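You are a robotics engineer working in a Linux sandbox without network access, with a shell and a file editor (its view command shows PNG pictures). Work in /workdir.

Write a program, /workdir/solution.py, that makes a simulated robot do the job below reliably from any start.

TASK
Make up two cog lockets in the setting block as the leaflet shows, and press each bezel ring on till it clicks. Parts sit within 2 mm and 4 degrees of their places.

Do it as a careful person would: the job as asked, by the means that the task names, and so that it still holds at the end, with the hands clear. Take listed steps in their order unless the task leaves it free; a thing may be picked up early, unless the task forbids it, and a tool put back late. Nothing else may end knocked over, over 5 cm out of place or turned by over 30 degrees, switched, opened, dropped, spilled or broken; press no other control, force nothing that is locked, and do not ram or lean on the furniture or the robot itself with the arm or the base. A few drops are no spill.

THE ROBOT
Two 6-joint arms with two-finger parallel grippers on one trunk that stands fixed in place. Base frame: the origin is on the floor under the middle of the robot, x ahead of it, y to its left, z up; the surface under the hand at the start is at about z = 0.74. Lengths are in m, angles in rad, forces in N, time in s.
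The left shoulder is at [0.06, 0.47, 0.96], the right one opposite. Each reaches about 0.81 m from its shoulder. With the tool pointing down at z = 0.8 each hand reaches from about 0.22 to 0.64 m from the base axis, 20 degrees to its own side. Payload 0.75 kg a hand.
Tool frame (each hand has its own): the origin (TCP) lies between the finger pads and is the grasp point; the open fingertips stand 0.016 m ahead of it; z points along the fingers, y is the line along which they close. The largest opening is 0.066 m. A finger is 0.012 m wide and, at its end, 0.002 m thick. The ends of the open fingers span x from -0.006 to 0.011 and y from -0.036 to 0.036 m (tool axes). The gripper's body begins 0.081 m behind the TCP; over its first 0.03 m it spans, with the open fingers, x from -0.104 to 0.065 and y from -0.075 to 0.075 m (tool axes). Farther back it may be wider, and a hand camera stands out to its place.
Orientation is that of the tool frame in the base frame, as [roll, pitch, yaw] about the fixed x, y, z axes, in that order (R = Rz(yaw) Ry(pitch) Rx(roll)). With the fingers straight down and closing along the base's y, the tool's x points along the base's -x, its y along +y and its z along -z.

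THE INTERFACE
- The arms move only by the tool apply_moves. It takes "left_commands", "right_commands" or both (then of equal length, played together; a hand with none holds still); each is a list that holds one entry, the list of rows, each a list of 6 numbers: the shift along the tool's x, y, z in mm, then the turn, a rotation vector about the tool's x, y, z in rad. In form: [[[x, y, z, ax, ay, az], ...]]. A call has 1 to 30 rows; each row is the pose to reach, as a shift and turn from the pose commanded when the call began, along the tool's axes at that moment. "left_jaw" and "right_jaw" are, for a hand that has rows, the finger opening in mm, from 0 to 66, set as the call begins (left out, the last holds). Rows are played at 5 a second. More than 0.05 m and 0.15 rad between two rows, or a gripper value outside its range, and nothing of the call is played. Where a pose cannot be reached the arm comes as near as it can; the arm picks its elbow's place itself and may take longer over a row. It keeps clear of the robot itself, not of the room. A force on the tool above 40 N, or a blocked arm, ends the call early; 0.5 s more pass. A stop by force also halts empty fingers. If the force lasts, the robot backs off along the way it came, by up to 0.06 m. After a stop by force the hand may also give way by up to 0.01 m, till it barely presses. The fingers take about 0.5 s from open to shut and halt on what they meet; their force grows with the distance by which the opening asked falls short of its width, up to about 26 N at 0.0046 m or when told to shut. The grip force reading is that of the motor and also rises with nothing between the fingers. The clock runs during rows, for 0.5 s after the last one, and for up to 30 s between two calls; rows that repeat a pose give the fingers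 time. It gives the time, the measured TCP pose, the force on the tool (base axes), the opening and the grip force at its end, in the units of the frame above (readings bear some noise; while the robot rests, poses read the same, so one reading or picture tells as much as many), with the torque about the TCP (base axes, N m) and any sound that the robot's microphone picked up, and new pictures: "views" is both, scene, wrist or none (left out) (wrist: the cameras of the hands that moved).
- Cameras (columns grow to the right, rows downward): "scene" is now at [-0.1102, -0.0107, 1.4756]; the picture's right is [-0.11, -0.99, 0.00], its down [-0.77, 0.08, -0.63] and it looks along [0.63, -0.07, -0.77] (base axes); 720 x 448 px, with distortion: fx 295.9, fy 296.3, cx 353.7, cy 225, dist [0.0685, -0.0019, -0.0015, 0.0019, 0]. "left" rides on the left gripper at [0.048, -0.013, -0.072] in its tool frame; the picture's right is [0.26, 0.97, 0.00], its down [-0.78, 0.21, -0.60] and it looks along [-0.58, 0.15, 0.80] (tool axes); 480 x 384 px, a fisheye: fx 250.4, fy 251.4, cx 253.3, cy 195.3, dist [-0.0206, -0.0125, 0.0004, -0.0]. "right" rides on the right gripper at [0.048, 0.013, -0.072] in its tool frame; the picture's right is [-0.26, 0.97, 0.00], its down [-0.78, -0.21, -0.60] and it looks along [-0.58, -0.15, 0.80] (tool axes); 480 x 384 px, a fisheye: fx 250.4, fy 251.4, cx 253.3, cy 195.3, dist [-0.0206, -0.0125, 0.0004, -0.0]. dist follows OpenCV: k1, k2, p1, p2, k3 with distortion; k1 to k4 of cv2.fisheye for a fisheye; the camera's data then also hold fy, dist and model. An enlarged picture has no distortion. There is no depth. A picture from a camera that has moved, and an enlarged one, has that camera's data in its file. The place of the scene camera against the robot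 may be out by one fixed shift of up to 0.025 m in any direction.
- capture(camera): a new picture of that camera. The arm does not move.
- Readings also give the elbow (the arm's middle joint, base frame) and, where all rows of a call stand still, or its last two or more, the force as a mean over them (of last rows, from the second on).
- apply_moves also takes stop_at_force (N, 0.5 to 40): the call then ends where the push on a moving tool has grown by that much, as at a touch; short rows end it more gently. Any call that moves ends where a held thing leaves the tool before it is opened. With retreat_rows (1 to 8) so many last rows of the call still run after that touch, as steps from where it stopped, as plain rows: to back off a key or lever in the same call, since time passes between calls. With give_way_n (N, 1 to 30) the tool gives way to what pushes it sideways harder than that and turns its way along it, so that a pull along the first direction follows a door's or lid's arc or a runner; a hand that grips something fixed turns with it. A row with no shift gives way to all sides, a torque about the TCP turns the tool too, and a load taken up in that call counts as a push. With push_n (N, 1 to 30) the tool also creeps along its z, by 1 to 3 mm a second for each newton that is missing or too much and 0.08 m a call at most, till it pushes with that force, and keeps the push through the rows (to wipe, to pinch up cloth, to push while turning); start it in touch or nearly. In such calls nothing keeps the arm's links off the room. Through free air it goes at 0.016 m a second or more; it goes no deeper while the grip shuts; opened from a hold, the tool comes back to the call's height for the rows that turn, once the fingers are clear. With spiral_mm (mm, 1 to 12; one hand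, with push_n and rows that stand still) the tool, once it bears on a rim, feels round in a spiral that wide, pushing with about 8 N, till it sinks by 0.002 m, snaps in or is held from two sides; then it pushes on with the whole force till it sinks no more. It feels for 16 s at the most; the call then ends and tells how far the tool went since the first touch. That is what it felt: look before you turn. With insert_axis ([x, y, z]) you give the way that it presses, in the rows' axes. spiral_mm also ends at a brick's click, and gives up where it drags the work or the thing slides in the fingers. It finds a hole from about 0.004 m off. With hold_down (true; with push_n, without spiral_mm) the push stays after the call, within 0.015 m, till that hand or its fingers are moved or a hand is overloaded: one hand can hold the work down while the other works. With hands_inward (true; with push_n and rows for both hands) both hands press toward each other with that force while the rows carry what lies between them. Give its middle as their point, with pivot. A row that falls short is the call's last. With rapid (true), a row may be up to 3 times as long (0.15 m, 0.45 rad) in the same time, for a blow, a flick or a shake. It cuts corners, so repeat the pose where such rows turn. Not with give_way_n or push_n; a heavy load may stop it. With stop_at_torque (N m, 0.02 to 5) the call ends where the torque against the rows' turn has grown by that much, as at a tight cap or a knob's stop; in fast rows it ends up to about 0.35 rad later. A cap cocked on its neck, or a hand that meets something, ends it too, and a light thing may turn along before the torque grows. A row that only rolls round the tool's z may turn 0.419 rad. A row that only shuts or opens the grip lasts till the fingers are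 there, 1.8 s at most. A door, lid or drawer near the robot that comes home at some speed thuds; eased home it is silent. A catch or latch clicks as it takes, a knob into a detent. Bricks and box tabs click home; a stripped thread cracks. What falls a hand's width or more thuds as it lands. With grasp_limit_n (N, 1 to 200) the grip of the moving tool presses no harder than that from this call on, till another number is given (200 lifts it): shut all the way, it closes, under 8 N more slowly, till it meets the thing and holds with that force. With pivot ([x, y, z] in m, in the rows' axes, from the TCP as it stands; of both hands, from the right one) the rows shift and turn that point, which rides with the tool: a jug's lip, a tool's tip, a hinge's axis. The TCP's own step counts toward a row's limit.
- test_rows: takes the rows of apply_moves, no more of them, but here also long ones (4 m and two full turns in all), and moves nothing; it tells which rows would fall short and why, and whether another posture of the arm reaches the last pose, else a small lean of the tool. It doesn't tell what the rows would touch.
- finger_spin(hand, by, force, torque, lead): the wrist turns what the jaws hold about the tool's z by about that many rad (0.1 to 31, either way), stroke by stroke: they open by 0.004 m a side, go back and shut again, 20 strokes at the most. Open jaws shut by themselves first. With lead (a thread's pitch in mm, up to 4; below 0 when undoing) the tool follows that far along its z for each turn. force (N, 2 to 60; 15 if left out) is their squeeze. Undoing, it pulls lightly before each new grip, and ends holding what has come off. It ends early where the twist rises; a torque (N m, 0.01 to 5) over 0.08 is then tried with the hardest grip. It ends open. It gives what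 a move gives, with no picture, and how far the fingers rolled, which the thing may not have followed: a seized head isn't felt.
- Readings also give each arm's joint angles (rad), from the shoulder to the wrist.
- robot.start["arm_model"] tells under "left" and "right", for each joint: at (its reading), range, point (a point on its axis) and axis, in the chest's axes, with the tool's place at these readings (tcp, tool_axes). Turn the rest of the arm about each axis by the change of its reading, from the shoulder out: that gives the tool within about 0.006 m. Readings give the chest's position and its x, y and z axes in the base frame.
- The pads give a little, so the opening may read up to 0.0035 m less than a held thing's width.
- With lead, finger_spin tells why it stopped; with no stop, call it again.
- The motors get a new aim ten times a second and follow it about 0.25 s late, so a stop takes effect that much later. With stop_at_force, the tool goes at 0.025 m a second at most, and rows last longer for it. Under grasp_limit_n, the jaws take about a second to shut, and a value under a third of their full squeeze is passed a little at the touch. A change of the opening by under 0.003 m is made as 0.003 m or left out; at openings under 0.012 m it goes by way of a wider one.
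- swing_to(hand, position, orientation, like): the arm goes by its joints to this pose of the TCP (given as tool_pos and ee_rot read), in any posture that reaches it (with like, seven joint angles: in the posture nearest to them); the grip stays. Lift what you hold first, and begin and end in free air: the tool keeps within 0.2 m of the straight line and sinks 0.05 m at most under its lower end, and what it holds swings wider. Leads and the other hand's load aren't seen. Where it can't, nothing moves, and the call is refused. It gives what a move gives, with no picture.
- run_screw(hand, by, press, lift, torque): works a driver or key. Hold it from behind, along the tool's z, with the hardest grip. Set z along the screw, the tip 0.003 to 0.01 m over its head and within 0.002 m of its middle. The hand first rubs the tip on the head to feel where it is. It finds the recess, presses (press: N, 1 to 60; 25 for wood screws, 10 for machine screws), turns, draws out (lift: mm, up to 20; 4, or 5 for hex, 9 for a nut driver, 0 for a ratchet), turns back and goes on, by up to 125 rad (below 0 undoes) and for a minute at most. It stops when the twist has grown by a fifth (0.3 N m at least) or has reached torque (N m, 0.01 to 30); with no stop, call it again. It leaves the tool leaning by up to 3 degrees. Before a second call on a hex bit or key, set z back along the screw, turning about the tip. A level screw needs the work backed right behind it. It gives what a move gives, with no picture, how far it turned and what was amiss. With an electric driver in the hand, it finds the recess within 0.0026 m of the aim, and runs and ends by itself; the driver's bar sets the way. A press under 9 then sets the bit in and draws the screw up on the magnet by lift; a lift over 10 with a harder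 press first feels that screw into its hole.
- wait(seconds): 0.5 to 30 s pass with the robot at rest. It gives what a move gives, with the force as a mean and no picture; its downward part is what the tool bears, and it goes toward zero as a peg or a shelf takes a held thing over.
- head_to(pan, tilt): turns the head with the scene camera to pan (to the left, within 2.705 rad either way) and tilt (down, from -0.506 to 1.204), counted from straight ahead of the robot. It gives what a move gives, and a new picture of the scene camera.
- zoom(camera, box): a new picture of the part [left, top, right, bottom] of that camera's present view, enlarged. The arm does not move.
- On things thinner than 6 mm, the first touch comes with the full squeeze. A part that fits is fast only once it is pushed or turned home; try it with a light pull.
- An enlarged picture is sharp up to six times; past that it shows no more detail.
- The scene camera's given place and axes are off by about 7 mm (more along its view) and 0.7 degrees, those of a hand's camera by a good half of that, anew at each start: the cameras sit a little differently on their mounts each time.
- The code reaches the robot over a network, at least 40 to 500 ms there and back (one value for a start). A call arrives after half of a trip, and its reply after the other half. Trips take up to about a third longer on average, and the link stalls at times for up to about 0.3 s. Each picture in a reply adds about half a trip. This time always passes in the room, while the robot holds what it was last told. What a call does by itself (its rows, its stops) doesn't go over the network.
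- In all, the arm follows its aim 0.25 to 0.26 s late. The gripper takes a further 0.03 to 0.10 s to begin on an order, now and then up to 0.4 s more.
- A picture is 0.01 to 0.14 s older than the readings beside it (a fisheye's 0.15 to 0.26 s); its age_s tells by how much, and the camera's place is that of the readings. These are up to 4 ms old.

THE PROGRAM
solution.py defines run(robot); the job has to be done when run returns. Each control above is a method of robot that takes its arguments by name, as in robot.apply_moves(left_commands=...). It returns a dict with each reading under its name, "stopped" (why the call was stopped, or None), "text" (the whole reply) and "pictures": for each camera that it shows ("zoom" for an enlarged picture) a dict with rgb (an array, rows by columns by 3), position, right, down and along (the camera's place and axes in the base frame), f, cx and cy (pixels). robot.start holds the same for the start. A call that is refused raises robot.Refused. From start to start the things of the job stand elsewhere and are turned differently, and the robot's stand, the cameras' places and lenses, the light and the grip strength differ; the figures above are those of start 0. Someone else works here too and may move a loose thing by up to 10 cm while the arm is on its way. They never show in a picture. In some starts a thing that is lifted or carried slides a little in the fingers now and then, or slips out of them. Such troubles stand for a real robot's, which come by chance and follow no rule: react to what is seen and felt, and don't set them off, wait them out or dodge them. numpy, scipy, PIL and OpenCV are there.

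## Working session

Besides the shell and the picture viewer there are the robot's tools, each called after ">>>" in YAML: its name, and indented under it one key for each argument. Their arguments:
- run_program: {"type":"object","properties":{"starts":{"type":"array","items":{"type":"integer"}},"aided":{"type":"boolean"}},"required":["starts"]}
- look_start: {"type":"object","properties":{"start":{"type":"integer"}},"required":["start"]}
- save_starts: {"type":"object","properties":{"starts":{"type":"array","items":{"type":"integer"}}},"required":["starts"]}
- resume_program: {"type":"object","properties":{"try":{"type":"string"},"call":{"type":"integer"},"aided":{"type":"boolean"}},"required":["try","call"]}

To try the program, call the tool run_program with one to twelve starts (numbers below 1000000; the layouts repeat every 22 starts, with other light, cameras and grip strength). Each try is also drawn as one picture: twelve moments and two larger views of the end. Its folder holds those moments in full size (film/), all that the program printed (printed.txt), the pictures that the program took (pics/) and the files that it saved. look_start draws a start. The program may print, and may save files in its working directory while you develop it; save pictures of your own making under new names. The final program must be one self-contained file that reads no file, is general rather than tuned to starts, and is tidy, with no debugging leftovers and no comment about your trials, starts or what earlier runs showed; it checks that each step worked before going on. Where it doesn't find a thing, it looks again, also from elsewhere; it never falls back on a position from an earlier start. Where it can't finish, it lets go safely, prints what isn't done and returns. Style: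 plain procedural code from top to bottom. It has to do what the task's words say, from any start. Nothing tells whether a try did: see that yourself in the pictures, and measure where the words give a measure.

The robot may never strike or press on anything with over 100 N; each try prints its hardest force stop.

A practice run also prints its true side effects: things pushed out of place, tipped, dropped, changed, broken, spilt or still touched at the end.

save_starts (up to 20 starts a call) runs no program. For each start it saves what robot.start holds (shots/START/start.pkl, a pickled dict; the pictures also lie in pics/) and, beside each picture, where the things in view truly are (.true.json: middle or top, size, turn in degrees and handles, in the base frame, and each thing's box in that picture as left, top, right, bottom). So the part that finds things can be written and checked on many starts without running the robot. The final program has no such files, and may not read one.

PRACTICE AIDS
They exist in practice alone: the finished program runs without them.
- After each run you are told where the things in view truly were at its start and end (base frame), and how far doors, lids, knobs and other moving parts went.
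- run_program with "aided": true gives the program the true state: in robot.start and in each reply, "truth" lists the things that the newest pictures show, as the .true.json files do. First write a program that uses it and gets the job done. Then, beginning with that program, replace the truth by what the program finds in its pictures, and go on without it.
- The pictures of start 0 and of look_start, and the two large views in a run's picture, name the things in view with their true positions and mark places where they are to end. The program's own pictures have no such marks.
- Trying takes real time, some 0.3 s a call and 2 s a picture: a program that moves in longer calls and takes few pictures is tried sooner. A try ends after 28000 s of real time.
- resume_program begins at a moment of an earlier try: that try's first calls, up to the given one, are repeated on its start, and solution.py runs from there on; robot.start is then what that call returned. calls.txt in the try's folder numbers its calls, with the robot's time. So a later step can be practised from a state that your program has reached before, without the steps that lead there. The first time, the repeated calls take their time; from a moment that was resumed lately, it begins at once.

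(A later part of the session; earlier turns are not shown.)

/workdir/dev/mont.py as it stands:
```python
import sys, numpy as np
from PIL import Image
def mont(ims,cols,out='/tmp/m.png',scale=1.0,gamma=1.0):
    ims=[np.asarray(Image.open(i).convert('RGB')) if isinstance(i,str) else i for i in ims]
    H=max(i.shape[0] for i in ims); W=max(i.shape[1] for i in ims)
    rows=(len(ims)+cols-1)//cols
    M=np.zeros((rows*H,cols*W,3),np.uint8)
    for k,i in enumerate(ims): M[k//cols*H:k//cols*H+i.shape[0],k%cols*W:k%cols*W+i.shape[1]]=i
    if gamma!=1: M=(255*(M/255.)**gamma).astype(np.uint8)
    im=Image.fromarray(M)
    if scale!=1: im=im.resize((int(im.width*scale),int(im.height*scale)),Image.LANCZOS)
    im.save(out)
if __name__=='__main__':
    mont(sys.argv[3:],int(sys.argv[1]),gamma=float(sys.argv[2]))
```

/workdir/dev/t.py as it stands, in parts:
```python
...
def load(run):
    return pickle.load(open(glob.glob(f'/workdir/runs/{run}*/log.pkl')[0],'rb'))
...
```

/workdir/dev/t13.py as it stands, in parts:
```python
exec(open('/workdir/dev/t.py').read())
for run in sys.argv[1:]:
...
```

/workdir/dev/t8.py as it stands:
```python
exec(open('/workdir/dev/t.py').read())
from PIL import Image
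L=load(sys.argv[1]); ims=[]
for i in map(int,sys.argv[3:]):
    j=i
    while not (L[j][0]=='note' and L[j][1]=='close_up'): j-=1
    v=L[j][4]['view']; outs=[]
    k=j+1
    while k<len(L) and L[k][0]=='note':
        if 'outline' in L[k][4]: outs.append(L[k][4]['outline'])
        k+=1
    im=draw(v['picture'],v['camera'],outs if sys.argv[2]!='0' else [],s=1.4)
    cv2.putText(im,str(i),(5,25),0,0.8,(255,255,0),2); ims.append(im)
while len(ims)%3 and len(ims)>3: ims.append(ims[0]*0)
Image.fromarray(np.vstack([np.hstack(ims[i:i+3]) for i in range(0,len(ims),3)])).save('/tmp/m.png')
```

>>> run_program:
  starts: [0,2,6,7]

```text
start 0: the program ran to its end; ended at 1080 s after 527 calls; force stops 0; side effects: none; picture: runs/018_start0/film.png
truly, at the start (base frame, m): locket case middle [0.471, 0.045, 0.765], turned -90.0 degrees; finished brass disc middle [0.467, 0.125, 0.761], turned -90.0 degrees; copper cog middle [0.579, -0.035, 0.762], turned -90.0 degrees; domed lens middle [0.562, 0.045, 0.765], turned -90.0 degrees; locket case middle [0.471, -0.245, 0.765], turned -90.0 degrees; finished brass disc middle [0.467, -0.325, 0.761], turned -90.0 degrees; copper cog middle [0.579, -0.165, 0.762], turned -90.0 degrees; domed lens middle [0.562, -0.245, 0.765], turned -90.0 degrees; bezel ring middle [0.562, 0.128, 0.764], turned -90.0 degrees; bezel ring middle [0.562, -0.328, 0.764], turned -90.0 degrees; setting block middle [0.482, -0.1, 0.762], turned -90.0 degrees; blue job board middle [0.517, -0.1, 0.752], turned -90.0 degrees; locket leaflet middle [0.768, -0.165, 0.873], turned -95.0 degrees
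truly, at the end (base frame, m): locket case middle [0.486, -0.051, 0.777], turned -88.0 degrees; finished brass disc middle [0.481, -0.051, 0.776], turned -86.0 degrees; copper cog middle [0.483, -0.051, 0.778], turned -99.0 degrees; domed lens middle [0.481, -0.051, 0.783], turned -92.0 degrees; locket case middle [0.486, -0.142, 0.777], turned -90.0 degrees; finished brass disc middle [0.482, -0.141, 0.776], turned -88.0 degrees; copper cog middle [0.482, -0.142, 0.778], turned -88.0 degrees; domed lens middle [0.482, -0.141, 0.783], turned -88.0 degrees; bezel ring middle [0.481, -0.051, 0.781], turned -80.0 degrees; bezel ring middle [0.482, -0.142, 0.781], turned -87.0 degrees; wax tin middle [0.462, -0.71, 0.748], turned -90.0 degrees; pendant box middle [0.372, -0.71, 0.749], turned -86.0 degrees; setting block middle [0.481, -0.096, 0.762], turned -90.0 degrees; blue job board middle [0.517, -0.1, 0.752], turned -90.0 degrees; teal mailer left inner wall middle [0.282, -0.736, 0.741], turned to -0.0 degrees (shut 90.0, open 0.0); locket leaflet middle [0.768, -0.165, 0.873], turned -95.0 degrees
truly, parts that move: teal mailer left inner wall turns from 90 (shut) to 0 (open) degrees: -0 at the start, -0 to -0 on the way, -0 at the end; teal mailer left wall top turns from 90 (shut) to 0 (open) degrees: -0 at the start, -0 to -0 on the way, -0 at the end

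start 2: the program ran to its end; ended at 1111 s after 501 calls; force stops 1, the hardest at 40 N; side effects: none; picture: runs/018_start2/film.png
truly, at the start (base frame, m): locket case middle [0.471, 0.045, 0.765], turned -90.0 degrees; finished brass disc middle [0.467, 0.125, 0.761], turned -90.0 degrees; copper cog middle [0.579, -0.035, 0.762], turned -90.0 degrees; locket case middle [0.471, -0.245, 0.765], turned -90.0 degrees; finished brass disc middle [0.467, -0.325, 0.761], turned -90.0 degrees; copper cog middle [0.579, -0.165, 0.762], turned -90.0 degrees; domed lens middle [0.562, -0.245, 0.765], turned -90.0 degrees; bezel ring middle [0.562, 0.128, 0.764], turned -90.0 degrees; bezel ring middle [0.562, -0.328, 0.764], turned -90.0 degrees; setting block middle [0.482, -0.1, 0.762], turned -90.0 degrees; blue job board middle [0.517, -0.1, 0.752], turned -90.0 degrees
truly, at the end (base frame, m): locket case middle [0.485, -0.055, 0.777], turned -104.0 degrees; finished brass disc middle [0.502, 0.011, 0.749], turned -85.0 degrees; copper cog middle [0.48, -0.053, 0.777], turned -104.0 degrees; domed lens middle [0.481, -0.054, 0.782], turned -107.0 degrees; locket case middle [0.486, -0.145, 0.777], turned -89.0 degrees; finished brass disc middle [0.482, -0.145, 0.776], turned -89.0 degrees; copper cog middle [0.482, -0.145, 0.778], turned -91.0 degrees; domed lens middle [0.482, -0.146, 0.783], turned -88.0 degrees; bezel ring middle [0.484, -0.055, 0.784], turned -100.0 degrees; bezel ring middle [0.482, -0.145, 0.781], turned -93.0 degrees; wax tin middle [0.462, -0.71, 0.748], turned -90.0 degrees; pendant box middle [0.372, -0.71, 0.749], turned -86.0 degrees; setting block middle [0.482, -0.099, 0.762], turned -90.0 degrees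; blue job board middle [0.517, -0.1, 0.752], turned -90.0 degrees; teal mailer left inner wall middle [0.282, -0.736, 0.741], turned to -0.0 degrees (shut 90.0, open 0.0); locket leaflet middle [0.781, -0.187, 0.873], turned -93.0 degrees
truly, parts that move: teal mailer left inner wall turns from 90 (shut) to 0 (open) degrees: -0 at the start, -0 to -0 on the way, -0 at the end; teal mailer left wall top turns from 90 (shut) to 0 (open) degrees: -0 at the start, -0 to -0 on the way, -0 at the end
disc 1 the left arm was stopped: stopped in row 18 (left hand): the held thing left the tool; the commanded pose is now the measured one
cog -1 the right arm was stopped: stopped in row 3 (right hand): the held thing left the tool; the commanded pose is now the measured one

start 6: the program ran to its end; ended at 1023 s after 504 calls; force stops 0; side effects: none; picture: runs/018_start6/film.png
truly, at the start (base frame, m): locket case middle [0.471, 0.095, 0.765], turned -90.0 degrees; finished brass disc middle [0.467, 0.175, 0.761], turned -90.0 degrees; copper cog middle [0.579, 0.015, 0.762], turned -90.0 degrees; domed lens middle [0.562, 0.095, 0.765], turned -90.0 degrees; locket case middle [0.471, -0.195, 0.765], turned -90.0 degrees; finished brass disc middle [0.467, -0.275, 0.761], turned -90.0 degrees; copper cog middle [0.579, -0.115, 0.762], turned -90.0 degrees; domed lens middle [0.562, -0.195, 0.765], turned -90.0 degrees; bezel ring middle [0.562, 0.178, 0.764], turned -90.0 degrees; bezel ring middle [0.562, -0.278, 0.764], turned -90.0 degrees; setting block middle [0.482, -0.05, 0.762], turned -90.0 degrees; blue job board middle [0.517, -0.05, 0.752], turned -90.0 degrees
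truly, at the end (base frame, m): locket case middle [0.487, -0.005, 0.777], turned -99.0 degrees; finished brass disc middle [0.483, -0.004, 0.776], turned -88.0 degrees; copper cog middle [0.484, -0.003, 0.778], turned -90.0 degrees; domed lens middle [0.483, -0.004, 0.783], turned -95.0 degrees; locket case middle [0.487, -0.094, 0.777], turned -89.0 degrees; finished brass disc middle [0.483, -0.094, 0.776], turned -88.0 degrees; copper cog middle [0.483, -0.093, 0.778], turned -86.0 degrees; domed lens middle [0.483, -0.094, 0.783], turned -85.0 degrees; bezel ring middle [0.483, -0.004, 0.783], turned -96.0 degrees; bezel ring middle [0.483, -0.094, 0.781], turned -88.0 degrees; wax tin middle [0.462, -0.66, 0.748], turned -90.0 degrees; pendant box middle [0.372, -0.66, 0.749], turned -86.0 degrees; teal mailer left inner wall middle [0.282, -0.686, 0.741], turned to -0.0 degrees (shut 90.0, open 0.0); teal mailer left lid wing middle [0.437, -0.764, 0.741], turned to 0.0 degrees (shut 90.0, open 0.0); teal mailer left back ear middle [0.359, -0.753, 0.741], turned to 0.0 degrees (shut 90.0, open 0.0); teal mailer left wall top middle [0.282, -0.715, 0.741], turned to -0.0 degrees (shut 90.0, open 0.0)
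truly, parts that move: teal mailer left inner wall turns from 90 (shut) to 0 (open) degrees: -0 at the start, -0 to -0 on the way, -0 at the end; teal mailer left wall top turns from 90 (shut) to 0 (open) degrees: -0 at the start, -0 to -0 on the way, -0 at the end; teal mailer left lid wing turns from 90 (shut) to 0 (open) degrees: 0 at the start, 0 to 0 on the way, 0 at the end; teal mailer left back ear turns from 90 (shut) to 0 (open) degrees: 0 at the start, 0 to 0 on the way, 0 at the end

start 7: the program ran to its end; ended at 1260 s after 533 calls; force stops 0; side effects: none; picture: runs/018_start7/film.png
truly, at the start (base frame, m): locket case middle [0.471, 0.045, 0.765], turned -90.0 degrees; finished brass disc middle [0.467, 0.125, 0.761], turned -90.0 degrees; copper cog middle [0.579, -0.035, 0.762], turned -90.0 degrees; domed lens middle [0.562, 0.045, 0.765], turned -90.0 degrees; locket case middle [0.471, -0.245, 0.765], turned -90.0 degrees; finished brass disc middle [0.467, -0.325, 0.761], turned -90.0 degrees; copper cog middle [0.579, -0.165, 0.762], turned -90.0 degrees; domed lens middle [0.562, -0.245, 0.765], turned -90.0 degrees; bezel ring middle [0.562, 0.128, 0.764], turned -90.0 degrees; bezel ring middle [0.562, -0.328, 0.764], turned -90.0 degrees; setting block middle [0.482, -0.1, 0.762], turned -90.0 degrees; blue job board middle [0.517, -0.1, 0.752], turned -90.0 degrees
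truly, at the end (base frame, m): locket case middle [0.486, -0.056, 0.777], turned -90.0 degrees; finished brass disc middle [0.481, -0.056, 0.776], turned -89.0 degrees; copper cog middle [0.481, -0.056, 0.778], turned -92.0 degrees; domed lens middle [0.481, -0.056, 0.783], turned -94.0 degrees; locket case middle [0.486, -0.146, 0.777], turned -90.0 degrees; finished brass disc middle [0.481, -0.145, 0.776], turned -94.0 degrees; copper cog middle [0.482, -0.147, 0.778], turned -91.0 degrees; domed lens middle [0.481, -0.146, 0.783], turned -98.0 degrees; bezel ring middle [0.481, -0.056, 0.781], turned -91.0 degrees; bezel ring middle [0.481, -0.146, 0.781], turned -97.0 degrees; wax tin middle [0.462, -0.71, 0.748], turned -90.0 degrees; pendant box middle [0.372, -0.71, 0.749], turned -86.0 degrees; setting block middle [0.482, -0.1, 0.762], turned -90.0 degrees; blue job board middle [0.517, -0.1, 0.752], turned -90.0 degrees; teal mailer left inner wall middle [0.282, -0.736, 0.741], turned to -0.0 degrees (shut 90.0, open 0.0); teal mailer left lid wing middle [0.437, -0.814, 0.741], turned to 0.0 degrees (shut 90.0, open 0.0)
truly, parts that move: teal mailer left inner wall turns from 90 (shut) to 0 (open) degrees: -0 at the start, -0 to -0 on the way, -0 at the end; teal mailer left wall top turns from 90 (shut) to 0 (open) degrees: -0 at the start, -0 to -0 on the way, -0 at the end; teal mailer left lid wing turns from 90 (shut) to 0 (open) degrees: 0 at the start, 0 to 0 on the way, 0 at the end
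```

```bash
cd /workdir; for s in 0 2 6 7; do echo "== $s"; grep -e PART -e push -e released -e TROUBLE -e lifted runs/018_start$s/notes.txt | cut -c1-170; done
```

```text
== 0
16 PART r case -1 0.33 12.1
41 lifted r [ 0.72  0.07 -2.84] -0.1 50.4 7.2
74 released neck r 0.69 [0.4 0.2 0. ]
76 PART r case 1 0.6 71.4
115 lifted r [ 0.72 -0.   -3.64] -0.1 50.4 3.6
180 released neck r 0.53 [0.3 0.3 0. ]
182 PART r disc -1 0.18 173.4
213 lifted r [ 1.13 -0.13  1.71] 0.1 39.199999999999996 7.2
250 released neck r 0.56 [0.2 0.4 0. ]
252 released part r [-1.16 -0.03  9.14]
255 PART l disc 1 -0.54 31.8
280 lifted l [0.06 0.18 1.86] -0.0 39.199999999999996 6.0
317 released neck l 0.39 [1.  0.3 0. ]
319 released part l [-0.72 -0.25 10.26]
323 PART r cog -1 0.35 225.6
356 lifted r [ 2.28 -0.28  2.17] -2.8 37.8 6.2
446 released neck r 0.42 [ 0.2 -0.7  0. ]
448 released part r [ 0.24 -1.29  8.78]
450 PART r cog 1 0.52 387.0
475 lifted r [ 1.97 -0.32  3.28] -0.5 37.8 4.3
516 released neck r 0.58 [0.8 0.3 0. ]
518 released part r [ 0.25 -0.04  8.93]
520 PART r lens -1 0.25 430.4
547 lifted r [-0.29  0.    0.71] 0.3 39.199999999999996 6.4
622 released neck r 0.49 [ 0.2 -0.9  0. ]
625 PART l lens 1 -0.53 271.4
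678 lifted l [0.54 0.05 1.04] -0.1 39.199999999999996 4.5
743 released neck l 0.42 [-0.1  0.7  0. ]
747 PART r bezel -1 0.1 535.1
788 lifted r [ 1.97 -0.22  0.81] 0.2 50.4 5.3
897 push r 8 [-2.91 -3.07  4.8 ] [-0.06, 0.09, 0.0] [ 0.86  0.26 15.19] 40.9 ['left_mean force', "right joints allow a turn about the tool's z of", 'right_mean force']
899 push r 12 [0.54 0.51 8.41] [0.02, -0.07, 0.08] [ 1.38  0.18 14.8 ] 41.2 ['left_mean force', "right joints allow a turn about the tool's z of", 'right_mean force']
901 push r 16 [ 0.79  1.17 12.52] [-0.12, -0.01, 0.03] [ 1.66  0.66 15.  ] 41.2 ['left_mean force', "right joints allow a turn about the tool's z of", 'right_mean force']
903 push r 20 [ 1.83  1.88 14.94] [-0.09, 0.01, -0.01] [ 1.72  1.01 14.67] 41.2 ['left_mean force', "right joints allow a turn about the tool's z of", 'right_mean force']
905 push r 24 [-1.19 -1.24 19.91] [-0.26, -0.06, 0.01] [ 1.76  0.2  13.79] 40.9 ['heard', 'left_mean force', "right joints allow a turn about the tool's z of", 'right_mea
907 push r 28 [-2.61 -2.79 23.55] [-0.08, -0.27, 0.11] [ 1.72 -0.07 13.75] 40.9 ['left_mean force', "right joints allow a turn about the tool's z of", 'right_mean force']
909 push r 32 [ 1.4   0.19 29.43] [-0.11, -0.17, 0.08] [ 1.62 -0.3  13.74] 40.9 ['left_mean force', "right joints allow a turn about the tool's z of", 'right_mean force']
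911 push r 35 [ 0.83  2.27 31.14] [-0.48, -0.28, -0.04] [ 1.51 -0.31 13.63] 40.9 ['left_mean force', "right joints allow a turn about the tool's z of", 'right_mean force'
922 PART l bezel 1 -0.43 661.7
983 lifted l [-1.46 -0.28 -2.59] -0.1 50.7 6.2
1112 push l 8 [-6.73 10.23  4.19] [0.0, 0.01, -0.06] [ 0.53 -0.03 16.76] 49.0 ["left joints allow a turn about the tool's z of", 'left_mean force', 'right_mean force']
1114 push l 12 [ 4.32 -7.76  7.44] [0.13, 0.03, 0.03] [-1.5   2.54 10.95] 49.0 ["left joints allow a turn about the tool's z of", 'left_mean force', 'right_mean force']
1116 push l 16 [-0.54 -1.   10.78] [0.15, -0.1, 0.12] [-1.23  1.76 10.64] 49.0 ["left joints allow a turn about the tool's z of", 'left_mean force', 'right_mean force']
1118 push l 20 [-1.31  1.09 14.9 ] [0.13, -0.05, 0.13] [-1.31  1.03  9.38] 49.0 ["left joints allow a turn about the tool's z of", 'left_mean force', 'right_mean force']
1120 push l 24 [-0.31  0.79 19.72] [0.21, -0.16, -0.05] [-1.25  1.47  7.59] 49.3 ['heard', "left joints allow a turn about the tool's z of", 'left_mean force', 'right_mea
1122 push l 28 [ 4.08 -5.76 22.71] [0.23, -0.18, 0.11] [-1.65  1.45  7.32] 49.3 ["left joints allow a turn about the tool's z of", 'left_mean force', 'right_mean force']
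1124 push l 32 [  8.31 -12.74  27.26] [0.27, -0.06, 0.08] [-1.59  1.36  6.81] 49.3 ["left joints allow a turn about the tool's z of", 'left_mean force', 'right_mean force
1126 push l 35 [ 2.37 -4.32 30.27] [0.53, -0.17, 0.16] [-1.31  0.85  5.82] 49.599999999999994 ["left joints allow a turn about the tool's z of", 'left_mean force', 'right
== 2
16 PART r case -1 0.32 14.1
41 lifted r [ 0.9   0.11 -2.25] -0.0 50.7 4.3
96 released neck r 0.68 [ 0.1 -0.1  0. ]
98 PART r case 1 0.59 111.2
129 lifted r [-0.85  0.02 -3.88] -0.1 50.099999999999994 5.9
208 released neck r 0.61 [0.5 0.2 0. ]
210 PART r disc -1 0.16 230.3
241 lifted r [ 0.63 -0.01  2.69] -0.1 39.4 3.4
276 released neck r 0.62 [ 0.1 -0.7  0. ]
278 released part r [-0.79  0.4   9.92]
281 PART l disc 1 -0.49 35.1
318 lifted l [-1.99  0.16  0.79] -0.0 39.1 6.7
320 TROUBLE l the left arm was stopped: stopped in row 18 (left hand): the held thing left the tool; the commanded pose is now the measured one
327 PART r cog -1 0.34 285.1
352 lifted r [ 0.88 -0.25  2.08] -1.7 37.900000000000006 4.5
365 TROUBLE r the right arm was stopped: stopped in row 3 (right hand): the held thing left the tool; the commanded pose is now the measured one
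370 PART r cog 1 0.51 372.9
409 lifted r [-1.   -0.25  1.48] -0.4 37.8 6.1
470 released neck r 0.76 [ 0.2 -0.8  0. ]
472 released part r [-0.1   0.22  7.98]
474 PART r lens -1 0.24 470.8
499 lifted r [-0.44  0.19  0.11] 0.5 39.300000000000004 6.0
595 released neck r 0.67 [-0.3 -0.6  0. ]
598 PART l lens 1 -0.49 338.7
631 lifted l [-0.35 -0.09  0.66] 0.0 39.1 5.8
666 released neck l 0.53 [-0.1  0.   0. ]
670 PART r bezel -1 0.09 606.0
727 lifted r [-0.28  0.32 -1.74] 0.0 50.3 5.6
768 push r 8 [-1.02 -1.6   5.91] [-0.09, 0.06, -0.01] [ 0.46 -0.26 16.81] 40.9 ['left_mean force', "right joints allow a turn about the tool's z of", 'right_mean force']
770 push r 12 [-2.62 -2.97  8.31] [-0.04, -0.09, 0.0] [ 0.4   0.01 16.39] 40.9 ['left_mean force', "right joints allow a turn about the tool's z of", 'right_mean force']
772 push r 16 [-1.14 -1.18 13.02] [0.16, -0.08, 0.06] [ 0.13 -0.09 16.2 ] 40.9 ['left_mean force', "right joints allow a turn about the tool's z of", 'right_mean force']
774 push r 20 [ 0.33  0.59 16.34] [0.01, -0.02, -0.03] [-0.26 -0.52 15.98] 40.9 ['left_mean force', "right joints allow a turn about the tool's z of", 'right_mean force']
776 push r 24 [ 1.93  2.15 19.6 ] [-0.03, -0.17, -0.03] [-0.33 -0.48 14.87] 40.9 ['heard', 'left_mean force', "right joints allow a turn about the tool's z of", 'right_me
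778 push r 28 [-0.59 -1.2  22.99] [0.09, -0.08, 0.11] [-0.43 -0.47 14.57] 40.9 ['left_mean force', "right joints allow a turn about the tool's z of", 'right_mean force']
780 push r 32 [-1.57 -1.59 28.98] [0.06, -0.28, 0.05] [-0.53 -0.57 14.34] 40.9 ['left_mean force', "right joints allow a turn about the tool's z of", 'right_mean force']
782 push r 35 [ 2.21  2.72 32.24] [-0.18, -0.13, -0.04] [-0.7  -0.66 14.45] 40.9 ['left_mean force', "right joints allow a turn about the tool's z of", 'right_mean force'
793 PART l bezel 1 -0.39 671.9
826 lifted l [ 0.74  0.24 -1.16] 0.2 50.5 6.0
1035 push l 8 [ 0.1  -1.02  3.19] [0.19, 0.1, 0.0] [ 0.7  -0.94 17.59] 40.9 ["left joints allow a turn about the tool's z of", 'left_mean force', 'right_mean force']
1037 push l 12 [-5.25  7.69  9.05] [0.13, -0.11, -0.01] [ 1.19 -1.04 17.18] 40.800000000000004 ["left joints allow a turn about the tool's z of", 'left_mean force', 'righ
1039 push l 16 [-2.86  4.64 12.79] [0.01, -0.29, -0.09] [ 1.27 -0.92 16.97] 40.5 ["left joints allow a turn about the tool's z of", 'left_mean force', 'right_mean force']
1041 push l 20 [ 4.88 -6.31 17.34] [0.1, -0.08, -0.05] [ 1.02 -0.41 16.06] 40.599999999999994 ["left joints allow a turn about the tool's z of", 'left_mean force', 'right
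1043 push l 24 [-3.82  6.56 18.95] [-0.14, -0.2, -0.11] [ 1.02 -0.39 16.06] 40.599999999999994 ["left joints allow a turn about the tool's z of", 'left_mean force', 'righ
1045 push l 28 [-0.2   0.65 25.52] [-0.21, -0.27, -0.16] [ 1.   -0.21 15.86] 40.599999999999994 ["left joints allow a turn about the tool's z of", 'left_mean force', 'rig
1047 push l 32 [ 4.9  -7.15 28.47] [0.14, -0.1, 0.0] [ 0.98 -0.11 15.75] 40.599999999999994 ["left joints allow a turn about the tool's z of", 'left_mean force', 'right_m
1049 push l 35 [-9.15 14.8  30.01] [-0.07, -0.41, -0.17] [ 0.95  0.03 15.82] 40.599999999999994 ["left joints allow a turn about the tool's z of", 'left_mean force', 'rig
1051 push stopped l stopped in row 6 (left hand): the force on the tool passed its limit at 40 N (the readings are from after the stop); the commanded pose is now the mea
== 6
16 PART r case -1 0.39 11.9
55 lifted r [ 1.86  0.2  -2.3 ] -0.2 50.5 6.6
108 released neck r 0.63 [0.4 0.9 0. ]
111 PART l case 1 -0.52 31.5
152 lifted l [ 0.6  -0.19 -2.94] 0.2 50.5 4.5
221 released neck l 0.56 [-0.1  0.   0. ]
225 PART r disc -1 0.24 123.2
252 lifted r [ 1.68 -0.05  2.32] -0.0 39.1 5.5
343 released neck r 0.73 [0.3 0.8 0. ]
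345 released part r [-0.4  -0.03 10.98]
348 PART l disc 1 -0.4 242.6
387 lifted l [0.66 0.06 2.25] -0.2 39.1 4.5
430 released neck l 0.48 [-0.2  0.3  0. ]
432 released part l [ 0.71 -1.   10.15]
436 PART r cog -1 0.39 343.3
475 lifted r [-0.79 -0.24  1.14] -0.4 37.6 8.3
561 released neck r 0.68 [ 0.3 -0.9  0. ]
563 released part r [-0.06 -0.57  8.66]
566 PART l cog 1 -0.5 412.1
606 lifted l [0.57 0.12 3.22] -0.8 38.0 6.0
647 released neck l 0.59 [-0.4 -0.9  0. ]
649 released part l [-0.42 -0.61  8.67]
653 PART r lens -1 0.29 530.6
688 lifted r [0.84 0.15 0.78] -0.0 39.1 7.6
751 released neck r 0.72 [ 0.2 -0.9  0. ]
754 PART l lens 1 -0.42 603.0
783 lifted l [ 0.46 -0.15  0.94] 0.0 39.1 4.6
836 released neck l 0.62 [-0.9  0.1  0. ]
840 PART r bezel -1 0.16 700.2
875 lifted r [ 3.04 -0.08  1.23] -0.1 49.8 6.4
950 push r 8 [-0.86 -0.61  5.22] [-0.11, 0.09, 0.02] [ 1.11  0.94 15.83] 41.0 ['left_mean force', "right joints allow a turn about the tool's z of", 'right_mean force']
952 push r 12 [-0.61 -0.18  7.6 ] [-0.03, -0.1, 0.06] [ 1.71  1.23 15.47] 41.0 ['left_mean force', "right joints allow a turn about the tool's z of", 'right_mean force']
954 push r 16 [-2.41 -2.31 12.39] [0.05, -0.22, 0.05] [ 1.68  0.78 15.45] 41.0 ['left_mean force', "right joints allow a turn about the tool's z of", 'right_mean force']
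956 push r 20 [ 1.14  1.71 16.89] [0.14, -0.14, 0.05] [ 1.79  0.55 15.16] 41.0 ['left_mean force', "right joints allow a turn about the tool's z of", 'right_mean force']
958 push r 24 [-0.36 -0.83 19.49] [-0.02, -0.16, 0.11] [ 1.27  0.31 14.43] 40.699999999999996 ['heard', 'left_mean force', "right joints allow a turn about the tool's z o
960 push r 28 [-0.95 -0.25 23.73] [0.02, -0.38, 0.07] [ 1.34  0.11 14.32] 40.699999999999996 ['left_mean force', "right joints allow a turn about the tool's z of", 'right
962 push r 32 [-1.39 -2.05 29.03] [-0.15, -0.4, 0.17] [ 1.31  0.04 14.32] 40.699999999999996 ['left_mean force', "right joints allow a turn about the tool's z of", 'right
964 push r 35 [ 1.2   0.86 32.53] [-0.02, -0.38, 0.13] [ 1.22 -0.06 14.22] 40.699999999999996 ['left_mean force', "right joints allow a turn about the tool's z of", 'righ
975 PART l bezel 1 -0.31 777.1
1002 lifted l [-0.14 -0.02 -1.49] 0.0 50.2 7.7
1061 push l 8 [-5.38  7.07  5.07] [0.12, 0.1, 0.02] [ 0.49  0.02 16.01] 49.0 ["left joints allow a turn about the tool's z of", 'left_mean force', 'right_mean force']
1063 push l 12 [ 1.31 -1.54  8.93] [0.02, -0.14, -0.03] [ 1.32  0.23 15.91] 49.0 ["left joints allow a turn about the tool's z of", 'left_mean force', 'right_mean force']
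1065 push l 16 [ 1.51 -1.63 12.89] [0.31, -0.08, 0.01] [ 1.19  0.42 15.79] 49.0 ["left joints allow a turn about the tool's z of", 'left_mean force', 'right_mean force']
1067 push l 20 [ 0.81 -1.01 15.45] [0.3, -0.1, 0.08] [ 1.46  0.6  15.65] 49.0 ["left joints allow a turn about the tool's z of", 'left_mean force', 'right_mean force']
1069 push l 24 [ 4.14 -4.57 16.91] [-0.11, -0.23, -0.12] [-0.56  1.48  9.01] 49.4 ["left joints allow a turn about the tool's z of", 'left_mean force', 'right_mean force'
1071 push l 28 [ 0.99 -0.57 22.27] [0.12, -0.05, 0.06] [-0.58  1.36  8.52] 49.4 ["left joints allow a turn about the tool's z of", 'left_mean force', 'right_mean force']
1073 push l 32 [-2.49  5.13 28.34] [0.08, -0.28, 0.03] [-0.55  1.28  7.98] 49.4 ["left joints allow a turn about the tool's z of", 'left_mean force', 'right_mean force']
1075 push l 35 [ 8.28 -9.74 33.82] [0.37, -0.12, 0.11] [-0.34  1.25  7.69] 49.4 ["left joints allow a turn about the tool's z of", 'left_mean force', 'right_mean force']
== 7
16 PART r case -1 0.31 14.4
51 lifted r [ 1.18  0.17 -2.73] -0.2 50.6 5.2
102 released neck r 0.68 [ 0.4 -0.3  0. ]
104 PART r case 1 0.58 127.0
147 lifted r [ 2.74  0.08 -0.78] -0.2 50.2 7.8
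220 released neck r 0.95 [ 0.1 -0.2  0. ]
222 PART r disc -1 0.15 262.2
259 lifted r [ 0.48 -0.06  1.17] 0.3 39.1 8.1
306 released neck r 0.69 [ 0.1 -0.2  0. ]
308 released part r [0.85 0.31 7.8 ]
311 PART l disc 1 -0.52 36.4
340 lifted l [1.42 0.04 2.43] 0.2 39.300000000000004 7.3
413 released neck l 0.59 [-0.3  0.6  0. ]
415 released part l [-0.38 -0.46  9.02]
419 PART r cog -1 0.34 347.4
444 lifted r [ 0.33 -0.27  1.14] -1.1 37.8 5.5
483 released neck r 0.69 [ 0.3 -0.2  0. ]
485 released part r [-0.2  -0.05  9.18]
487 PART r cog 1 0.5 511.4
522 lifted r [ 1.97 -0.28  1.61] 3.1 37.8 6.5
589 released neck r 0.63 [-0.7 -0.4  0. ]
591 released part r [ 0.16 -0.66  8.84]
593 PART r lens -1 0.23 619.3
634 lifted r [1.22 0.14 1.68] 0.3 39.1 7.4
704 released neck r 0.72 [ 0.3 -1.   0. ]
707 PART l lens 1 -0.52 461.9
760 lifted l [-0.27 -0.12  0.69] 0.0 39.300000000000004 4.3
805 released neck l 0.61 [-1.  -0.3  0. ]
809 PART r bezel -1 0.08 744.2
868 lifted r [-0.38  0.38 -1.11] 0.3 50.4 6.4
959 push r 8 [-2.18 -1.89  4.68] [-0.06, 0.08, -0.03] [ 1.18  0.44 15.97] 40.9 ['left_mean force', "right joints allow a turn about the tool's z of", 'right_mean force']
961 push r 12 [0.74 1.26 8.18] [0.02, -0.14, 0.08] [ 2.1   0.16 15.46] 40.9 ['left_mean force', "right joints allow a turn about the tool's z of", 'right_mean force']
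963 push r 16 [ 1.05  1.12 11.34] [-0.12, -0.01, 0.02] [ 2.   -0.24 15.34] 40.9 ['left_mean force', "right joints allow a turn about the tool's z of", 'right_mean force']
965 push r 20 [-1.56 -0.8  15.87] [-0.12, -0.13, 0.06] [ 1.65 -0.   15.  ] 40.9 ['left_mean force', "right joints allow a turn about the tool's z of", 'right_mean force']
967 push r 24 [-1.39 -2.39 20.15] [-0.15, -0.28, 0.15] [ 1.45  0.11 13.98] 40.9 ['heard', 'left_mean force', "right joints allow a turn about the tool's z of", 'right_mea
969 push r 28 [-0.55 -0.87 23.89] [-0.02, -0.27, 0.15] [ 1.13 -0.35 13.84] 40.9 ['left_mean force', "right joints allow a turn about the tool's z of", 'right_mean force']
971 push r 32 [-1.59 -0.71 29.78] [-0.17, -0.34, 0.16] [ 1.02 -0.58 13.83] 40.9 ['left_mean force', "right joints allow a turn about the tool's z of", 'right_mean force']
973 push r 35 [ 2.06  2.94 31.94] [-0.34, -0.24, 0.04] [ 0.93 -0.82 13.73] 40.9 ['left_mean force', "right joints allow a turn about the tool's z of", 'right_mean force']
984 PART l bezel 1 -0.41 857.7
1071 lifted l [2.39 0.07 1.47] -0.2 50.6 8.3
1118 push l 8 [-5.2   7.89  3.9 ] [0.04, 0.08, -0.03] [ 0.6   0.09 15.94] 40.5 ["left joints allow a turn about the tool's z of", 'left_mean force', 'right_mean force']
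1120 push l 12 [ 3.11 -5.89 11.63] [-0.04, 0.07, 0.02] [ 1.55 -0.16 15.28] 40.699999999999996 ["left joints allow a turn about the tool's z of", 'left_mean force', 'right
1122 push l 16 [ 3.68 -6.94 11.42] [0.03, 0.05, -0.06] [ 1.85 -0.66 15.21] 40.699999999999996 ["left joints allow a turn about the tool's z of", 'left_mean force', 'right
1124 push l 20 [-6.81 10.29 13.42] [-0.08, -0.17, 0.02] [ 1.39 -1.17 15.08] 40.699999999999996 ["left joints allow a turn about the tool's z of", 'left_mean force', 'righ
1126 push l 24 [  6.99 -11.94  22.7 ] [0.07, -0.09, 0.0] [ 0.86 -0.85 14.23] 40.699999999999996 ['heard', "left joints allow a turn about the tool's z of", 'left_mean for
1128 push l 28 [-3.76  4.86 22.26] [0.02, -0.25, -0.01] [ 1.03 -1.27 14.12] 40.699999999999996 ["left joints allow a turn about the tool's z of", 'left_mean force', 'righ
1130 push l 32 [ 2.01 -1.81 29.31] [0.23, -0.18, 0.01] [ 0.8  -1.33 14.11] 40.699999999999996 ["left joints allow a turn about the tool's z of", 'left_mean force', 'right
1132 push l 35 [ 1.72 -2.97 31.77] [0.34, -0.32, 0.05] [ 0.8  -1.33 14.11] 40.699999999999996 ["left joints allow a turn about the tool's z of", 'left_mean force', 'right
```

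```bash
cd /workdir && python3 - <<'E'
exec(open('/workdir/dev/t.py').read())
for s in (0,2,6,7):
    L=load(f'018_start{s}')
    for i,e in enumerate(L):
        if e[0]=='call' and 'heard' in e[3]: print(s,i,repr(e[3]['heard']))
E
sed -n '/^281 /,/^327 /p' runs/018_start2/notes.txt | cut -c1-160; sed -n '/^352 /,/^370 /p' runs/018_start2/notes.txt | cut -c1-160; sed -n '/^983 /,/^1112 /p' runs/018_start0/notes.txt | cut -c1-160
```

```text
0 904 'snap'
0 1119 'snap'
2 775 'snap'
6 957 'snap'
7 966 'snap'
7 1125 'snap'
281 PART l disc 1 -0.49 35.1
284 look l [1.   0.72] [ 3.07  1.23 -0.24] [-0.15 -0.13  0.31] block [ 0.71 -3.86] -0.2
286    settle l [ 3.8  -0.84  7.77] [0. 0. 0. 0. 0. 0.]
288    settle l [ 0.42 -0.01 -0.85] [  0.     9.95   7.88  11.96 -11.76 -13.13]
290 look l [0.98 0.07] [ 0.55  0.67 -0.11] [ 0.44  0.11 -0.02] block [ 1.18 -3.87] -0.4
293   search  0.92 [-15.  224.5  21. ]
294   locate  1.0 [-15.34 224.8   20.5 ] 0.0
296    settle l [-0.59  1.   -1.03] [  0.     8.62   9.38  12.   -13.1  -12.78]
298    settle l [-0.39 -0.29 -0.67] [  0.     8.05   9.87   9.77 -15.99 -10.82]
300    settle l [-1.03  0.43 -1.27] [  0.     7.9    7.88  13.17 -11.77 -13.13]
302    settle l [-1.12  0.52 -0.77] [  0.     7.78   5.26  16.17  -8.25 -15.46]
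304    settle l [-1.81  2.11 -1.69] [  0.     8.26   2.35  18.7   -5.02 -17.31]
306    settle l [-0.72  0.38  0.  ] [  0.     8.69  -2.87  19.78  -7.8  -17.73]
308    settle l [-0.42 -0.01 -0.21] [  0.     9.24  -3.51  16.98  -8.47 -15.92]
311   locate  0.99 [-16.26 224.9   20.38] 0.0
312 before grip l [-0.5  -0.15  0.08]
317   locate  1.0 [-18.65 227.96  59.79] 0.2
318 lifted l [-1.99  0.16  0.79] -0.0 39.1 6.7
320 TROUBLE l the left arm was stopped: stopped in row 18 (left hand): the held thing left the tool; the commanded pose is now the measured one
323 look l [1.   0.85] [-5.89  0.06  3.1 ] [-0.15  0.35 -0.53] block [0.35 0.19] 0.1
327 PART r cog -1 0.34 285.1
352 lifted r [ 0.88 -0.25  2.08] -1.7 37.900000000000006 4.5
355 look r [0.98 0.84] [-0.18 -0.93 -1.2 ] [-0.53 -0.42 -0.25] block [ 0.21 -0.14] 0.0
359    settle r [1.6  5.19 4.47] [  0.    -0.02   0.94 -17.6  -10.08  13.1 ]
361    settle r [ 0.11  0.06 -0.19] [  0.     3.57   7.55 -40.11  -2.03  40.13]
363 look r [0.96 0.87] [0.84 0.18 0.1 ] [-0.08 -0.35 -0.05] block [ 0.02 -0.12] 0.0
365 TROUBLE r the right arm was stopped: stopped in row 3 (right hand): the held thing left the tool; the commanded pose is now the measured one
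368 look r [1.   0.92] [-0.58  0.7   0.25] [0.2  0.4  0.06] block [ 0.17 -0.16] 0.0
370 PART r cog 1 0.51 372.9
983 lifted l [-1.46 -0.28 -2.59] -0.1 50.7 6.2
986 look l [0.97 0.76] [2.22 4.44 7.47] [ 0.52 -0.71  0.02] block [ 0.12 -0.12] -0.0
990    settle l [ 4.89  2.75 -0.57] [  0.     4.92   2.7  -17.88  -8.57  14.61]
992    settle l [-0.41  1.17 -0.98] [  0.    -5.33  18.25  10.75 -20.71  -4.13]
994 look l [1.   0.79] [ 1.19 -2.24  0.66] [ 0.09 -0.08 -0.01] block [-0.08  0.01] -0.1
996    settle l [-0.03 -1.7   0.97] [  0.    -4.41  15.3   11.58 -20.04  -4.89]
998    settle l [-1.62 -0.46 -0.85] [  0.    -4.54  16.55   9.53 -18.63  -3.43]
1000    settle l [-0.56  0.2  -0.17] [  0.    -2.65  11.72   6.46 -14.31  -2.03]
1003   locate  0.82 [-0.72 45.52 30.72] -0.1
1004 over l [ 0.13 -0.31  3.12] -0.3
1006    settle l [ 0.85 -1.87  2.56] [  0.    -2.88  12.51   4.98 -16.06   0.14]
1008    settle l [-2.29  1.64 -3.24] [  0.    -5.29  24.55   1.83 -21.39   4.91]
1010    settle l [-0.58 -0.49 -0.37] [  0.    -1.27   8.34  -2.28 -13.43   8.58]
1012    settle l [-0.17 -0.9  -0.3 ] [  0.    -1.92   9.54  -4.51 -14.1    9.97]
1014    settle l [-0.06 -1.2  -0.6 ] [  0.    -3.9   13.55  -6.88 -16.29  11.46]
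1016    settle l [-0.36 -0.74  0.22] [  0.    -5.66  16.32  -8.77 -16.29  12.47]
1018    settle l [0.21 0.04 0.38] [  0.    -6.2   17.96 -10.87 -17.06  13.59]
1021   locate  0.51 [-0.45 44.3  31.58] -0.1
1022 over l [-0.05  1.25 -0.48] 0.1
1024    settle l [0.7  0.39 2.06] [  0.    -5.25  16.19  -9.8  -15.4   11.53]
1026    settle l [ 0.11  1.34 -1.1 ] [  0.    -2.8   13.34  -7.14 -13.98   9.26]
1028    settle l [ 0.87 -0.01  0.53] [  0.    -1.71   9.35  -4.35 -11.74   6.89]
1030    settle l [-0.01  0.51 -0.47] [  0.    -1.35   8.67  -1.98 -10.33   4.82]
1032    settle l [-0.1  -1.37  1.78] [  0.    -2.56  10.96  -2.22 -13.3    2.91]
1034    settle l [ 0.01 -0.38  0.93] [  0.    -0.86   9.38  -3.43 -10.4    4.34]
1036    settle l [-0.97  1.29 -1.62] [ 0.    0.85  6.68 -3.07 -7.62  4.43]
1038    settle l [ 0.41 -0.89  1.37] [ 0.    1.79  3.04 -3.16 -6.61  4.92]
1040    settle l [ 0.82 -0.7   1.86] [ 0.    1.64  4.98 -3.62 -7.21  6.2 ]
1042    settle l [ 1.38 -1.13  1.95] [ 0.    0.9   8.87 -3.52 -9.94  7.75]
1044    settle l [ 0.11  0.8  -0.92] [  0.    -0.21  13.16  -2.47 -11.59   7.43]
1046    settle l [-0.48  0.86 -2.47] [ 0.    0.81  9.44 -0.26 -8.68  5.5 ]
1048    settle l [-1.38  1.05 -0.93] [  0.    -1.57  11.74  -1.09 -11.49   4.31]
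1050    settle l [-0.48 -0.49  0.28] [  0.    -0.68   9.59  -3.01 -12.51   5.26]
1052    settle l [ 0.08 -0.07 -0.08] [  0.    -1.36  11.85  -5.36 -14.56   8.27]
1055   locate  0.74 [-0.81 45.93 30.76] -0.1
1056 over l [ 0.43 -1.7   0.73] -0.2
1058    settle l [-0.87 -1.36  0.28] [  0.    -1.41  11.74  -5.18 -14.13   8.26]
1060    settle l [-0.94  0.42 -0.03] [  0.    -1.41  12.34  -8.79 -13.29  11.7 ]
1062    settle l [ 0.34 -0.15  0.55] [  0.    -0.06  10.01 -10.17 -12.94  12.52]
1064    settle l [ 0.74 -0.73  1.41] [  0.     0.53   9.16  -9.2  -11.78  11.41]
1066    settle l [-0.65  1.17 -1.99] [  0.     0.56  10.55  -8.54 -11.81  10.91]
1068    settle l [ 0.12  0.4  -0.03] [ 0.    1.11  6.89 -7.76 -9.8  10.48]
1070    settle l [ 0.86 -0.98  1.81] [ 0.    1.9   5.01 -6.52 -8.57  8.93]
1072    settle l [ 0.39 -0.28 -0.58] [ 0.    2.46  5.59 -5.55 -7.44  7.53]
1074    settle l [ 0.22  0.26 -0.55] [ 0.    1.45  6.62 -4.97 -7.01  7.38]
1077   locate  0.81 [-0.87 45.7  31.38] -0.1
1078 over l [ 0.29  0.48 -1.17] 0.1
1080    settle l [ 0.13  1.47 -1.07] [ 0.    1.09  6.49 -4.04 -6.73  6.19]
1082    settle l [ 0.03 -0.42  0.07] [  0.    -0.63   9.27  -3.15 -11.45   6.97]
1084    settle l [-0.09 -0.48 -0.92] [  0.    -1.71  11.77  -4.2  -13.12   8.51]
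1086    settle l [-0.54 -0.64  1.39] [  0.    -3.09  13.42  -5.18 -13.26   8.03]
1088    settle l [ 0.44  0.62 -1.29] [  0.    -1.79  12.83  -7.19 -13.11   8.36]
1090    settle l [ 0.07  0.95 -0.16] [  0.    -3.65  14.99  -5.96 -14.99   8.47]
1092    settle l [ 0.04 -0.13 -1.11] [  0.    -3.51  14.72  -4.88 -16.41   8.57]
1095   locate  0.66 [-0.92 45.33 31.94] -0.1
1096 over l [ 0.09  0.24 -1.66] 0.1
1101   locate  0.91 [-0.58 46.34 30.81] -0.1
1104    settle l [-1.33 -2.45  1.17] [  0.    -4.92  16.16  -5.15 -16.73   8.26]
1106    settle l [-1.34  0.99 -1.21] [  0.    -2.4   14.7  -17.4   -9.79  16.64]
1108    settle l [-0.28  0.53 -0.92] [  0.    -1.97  13.12 -19.38 -10.94  19.54]
1112 push l 8 [-6.73 10.23  4.19] [0.0, 0.01, -0.06] [ 0.53 -0.03 16.76] 49.0 ["left joints allow a turn about the tool's z of", 'left_mean force', 'right_mean 
```

```bash
cd /workdir && sed -n '/^1040 /,/^1061 /p' runs/018_start6/notes.txt | cut -c1-130; python3 dev/t8.py 018_start6 0 1045 1050 1059 1077 1083 835; cp /tmp/m.png /tmp/m1.png;  python3 dev/t8.py 018_start2 0 311 317 351 357 469 1034; cp /tmp/m.png /tmp/m2.png
```

```text
(no output)
```

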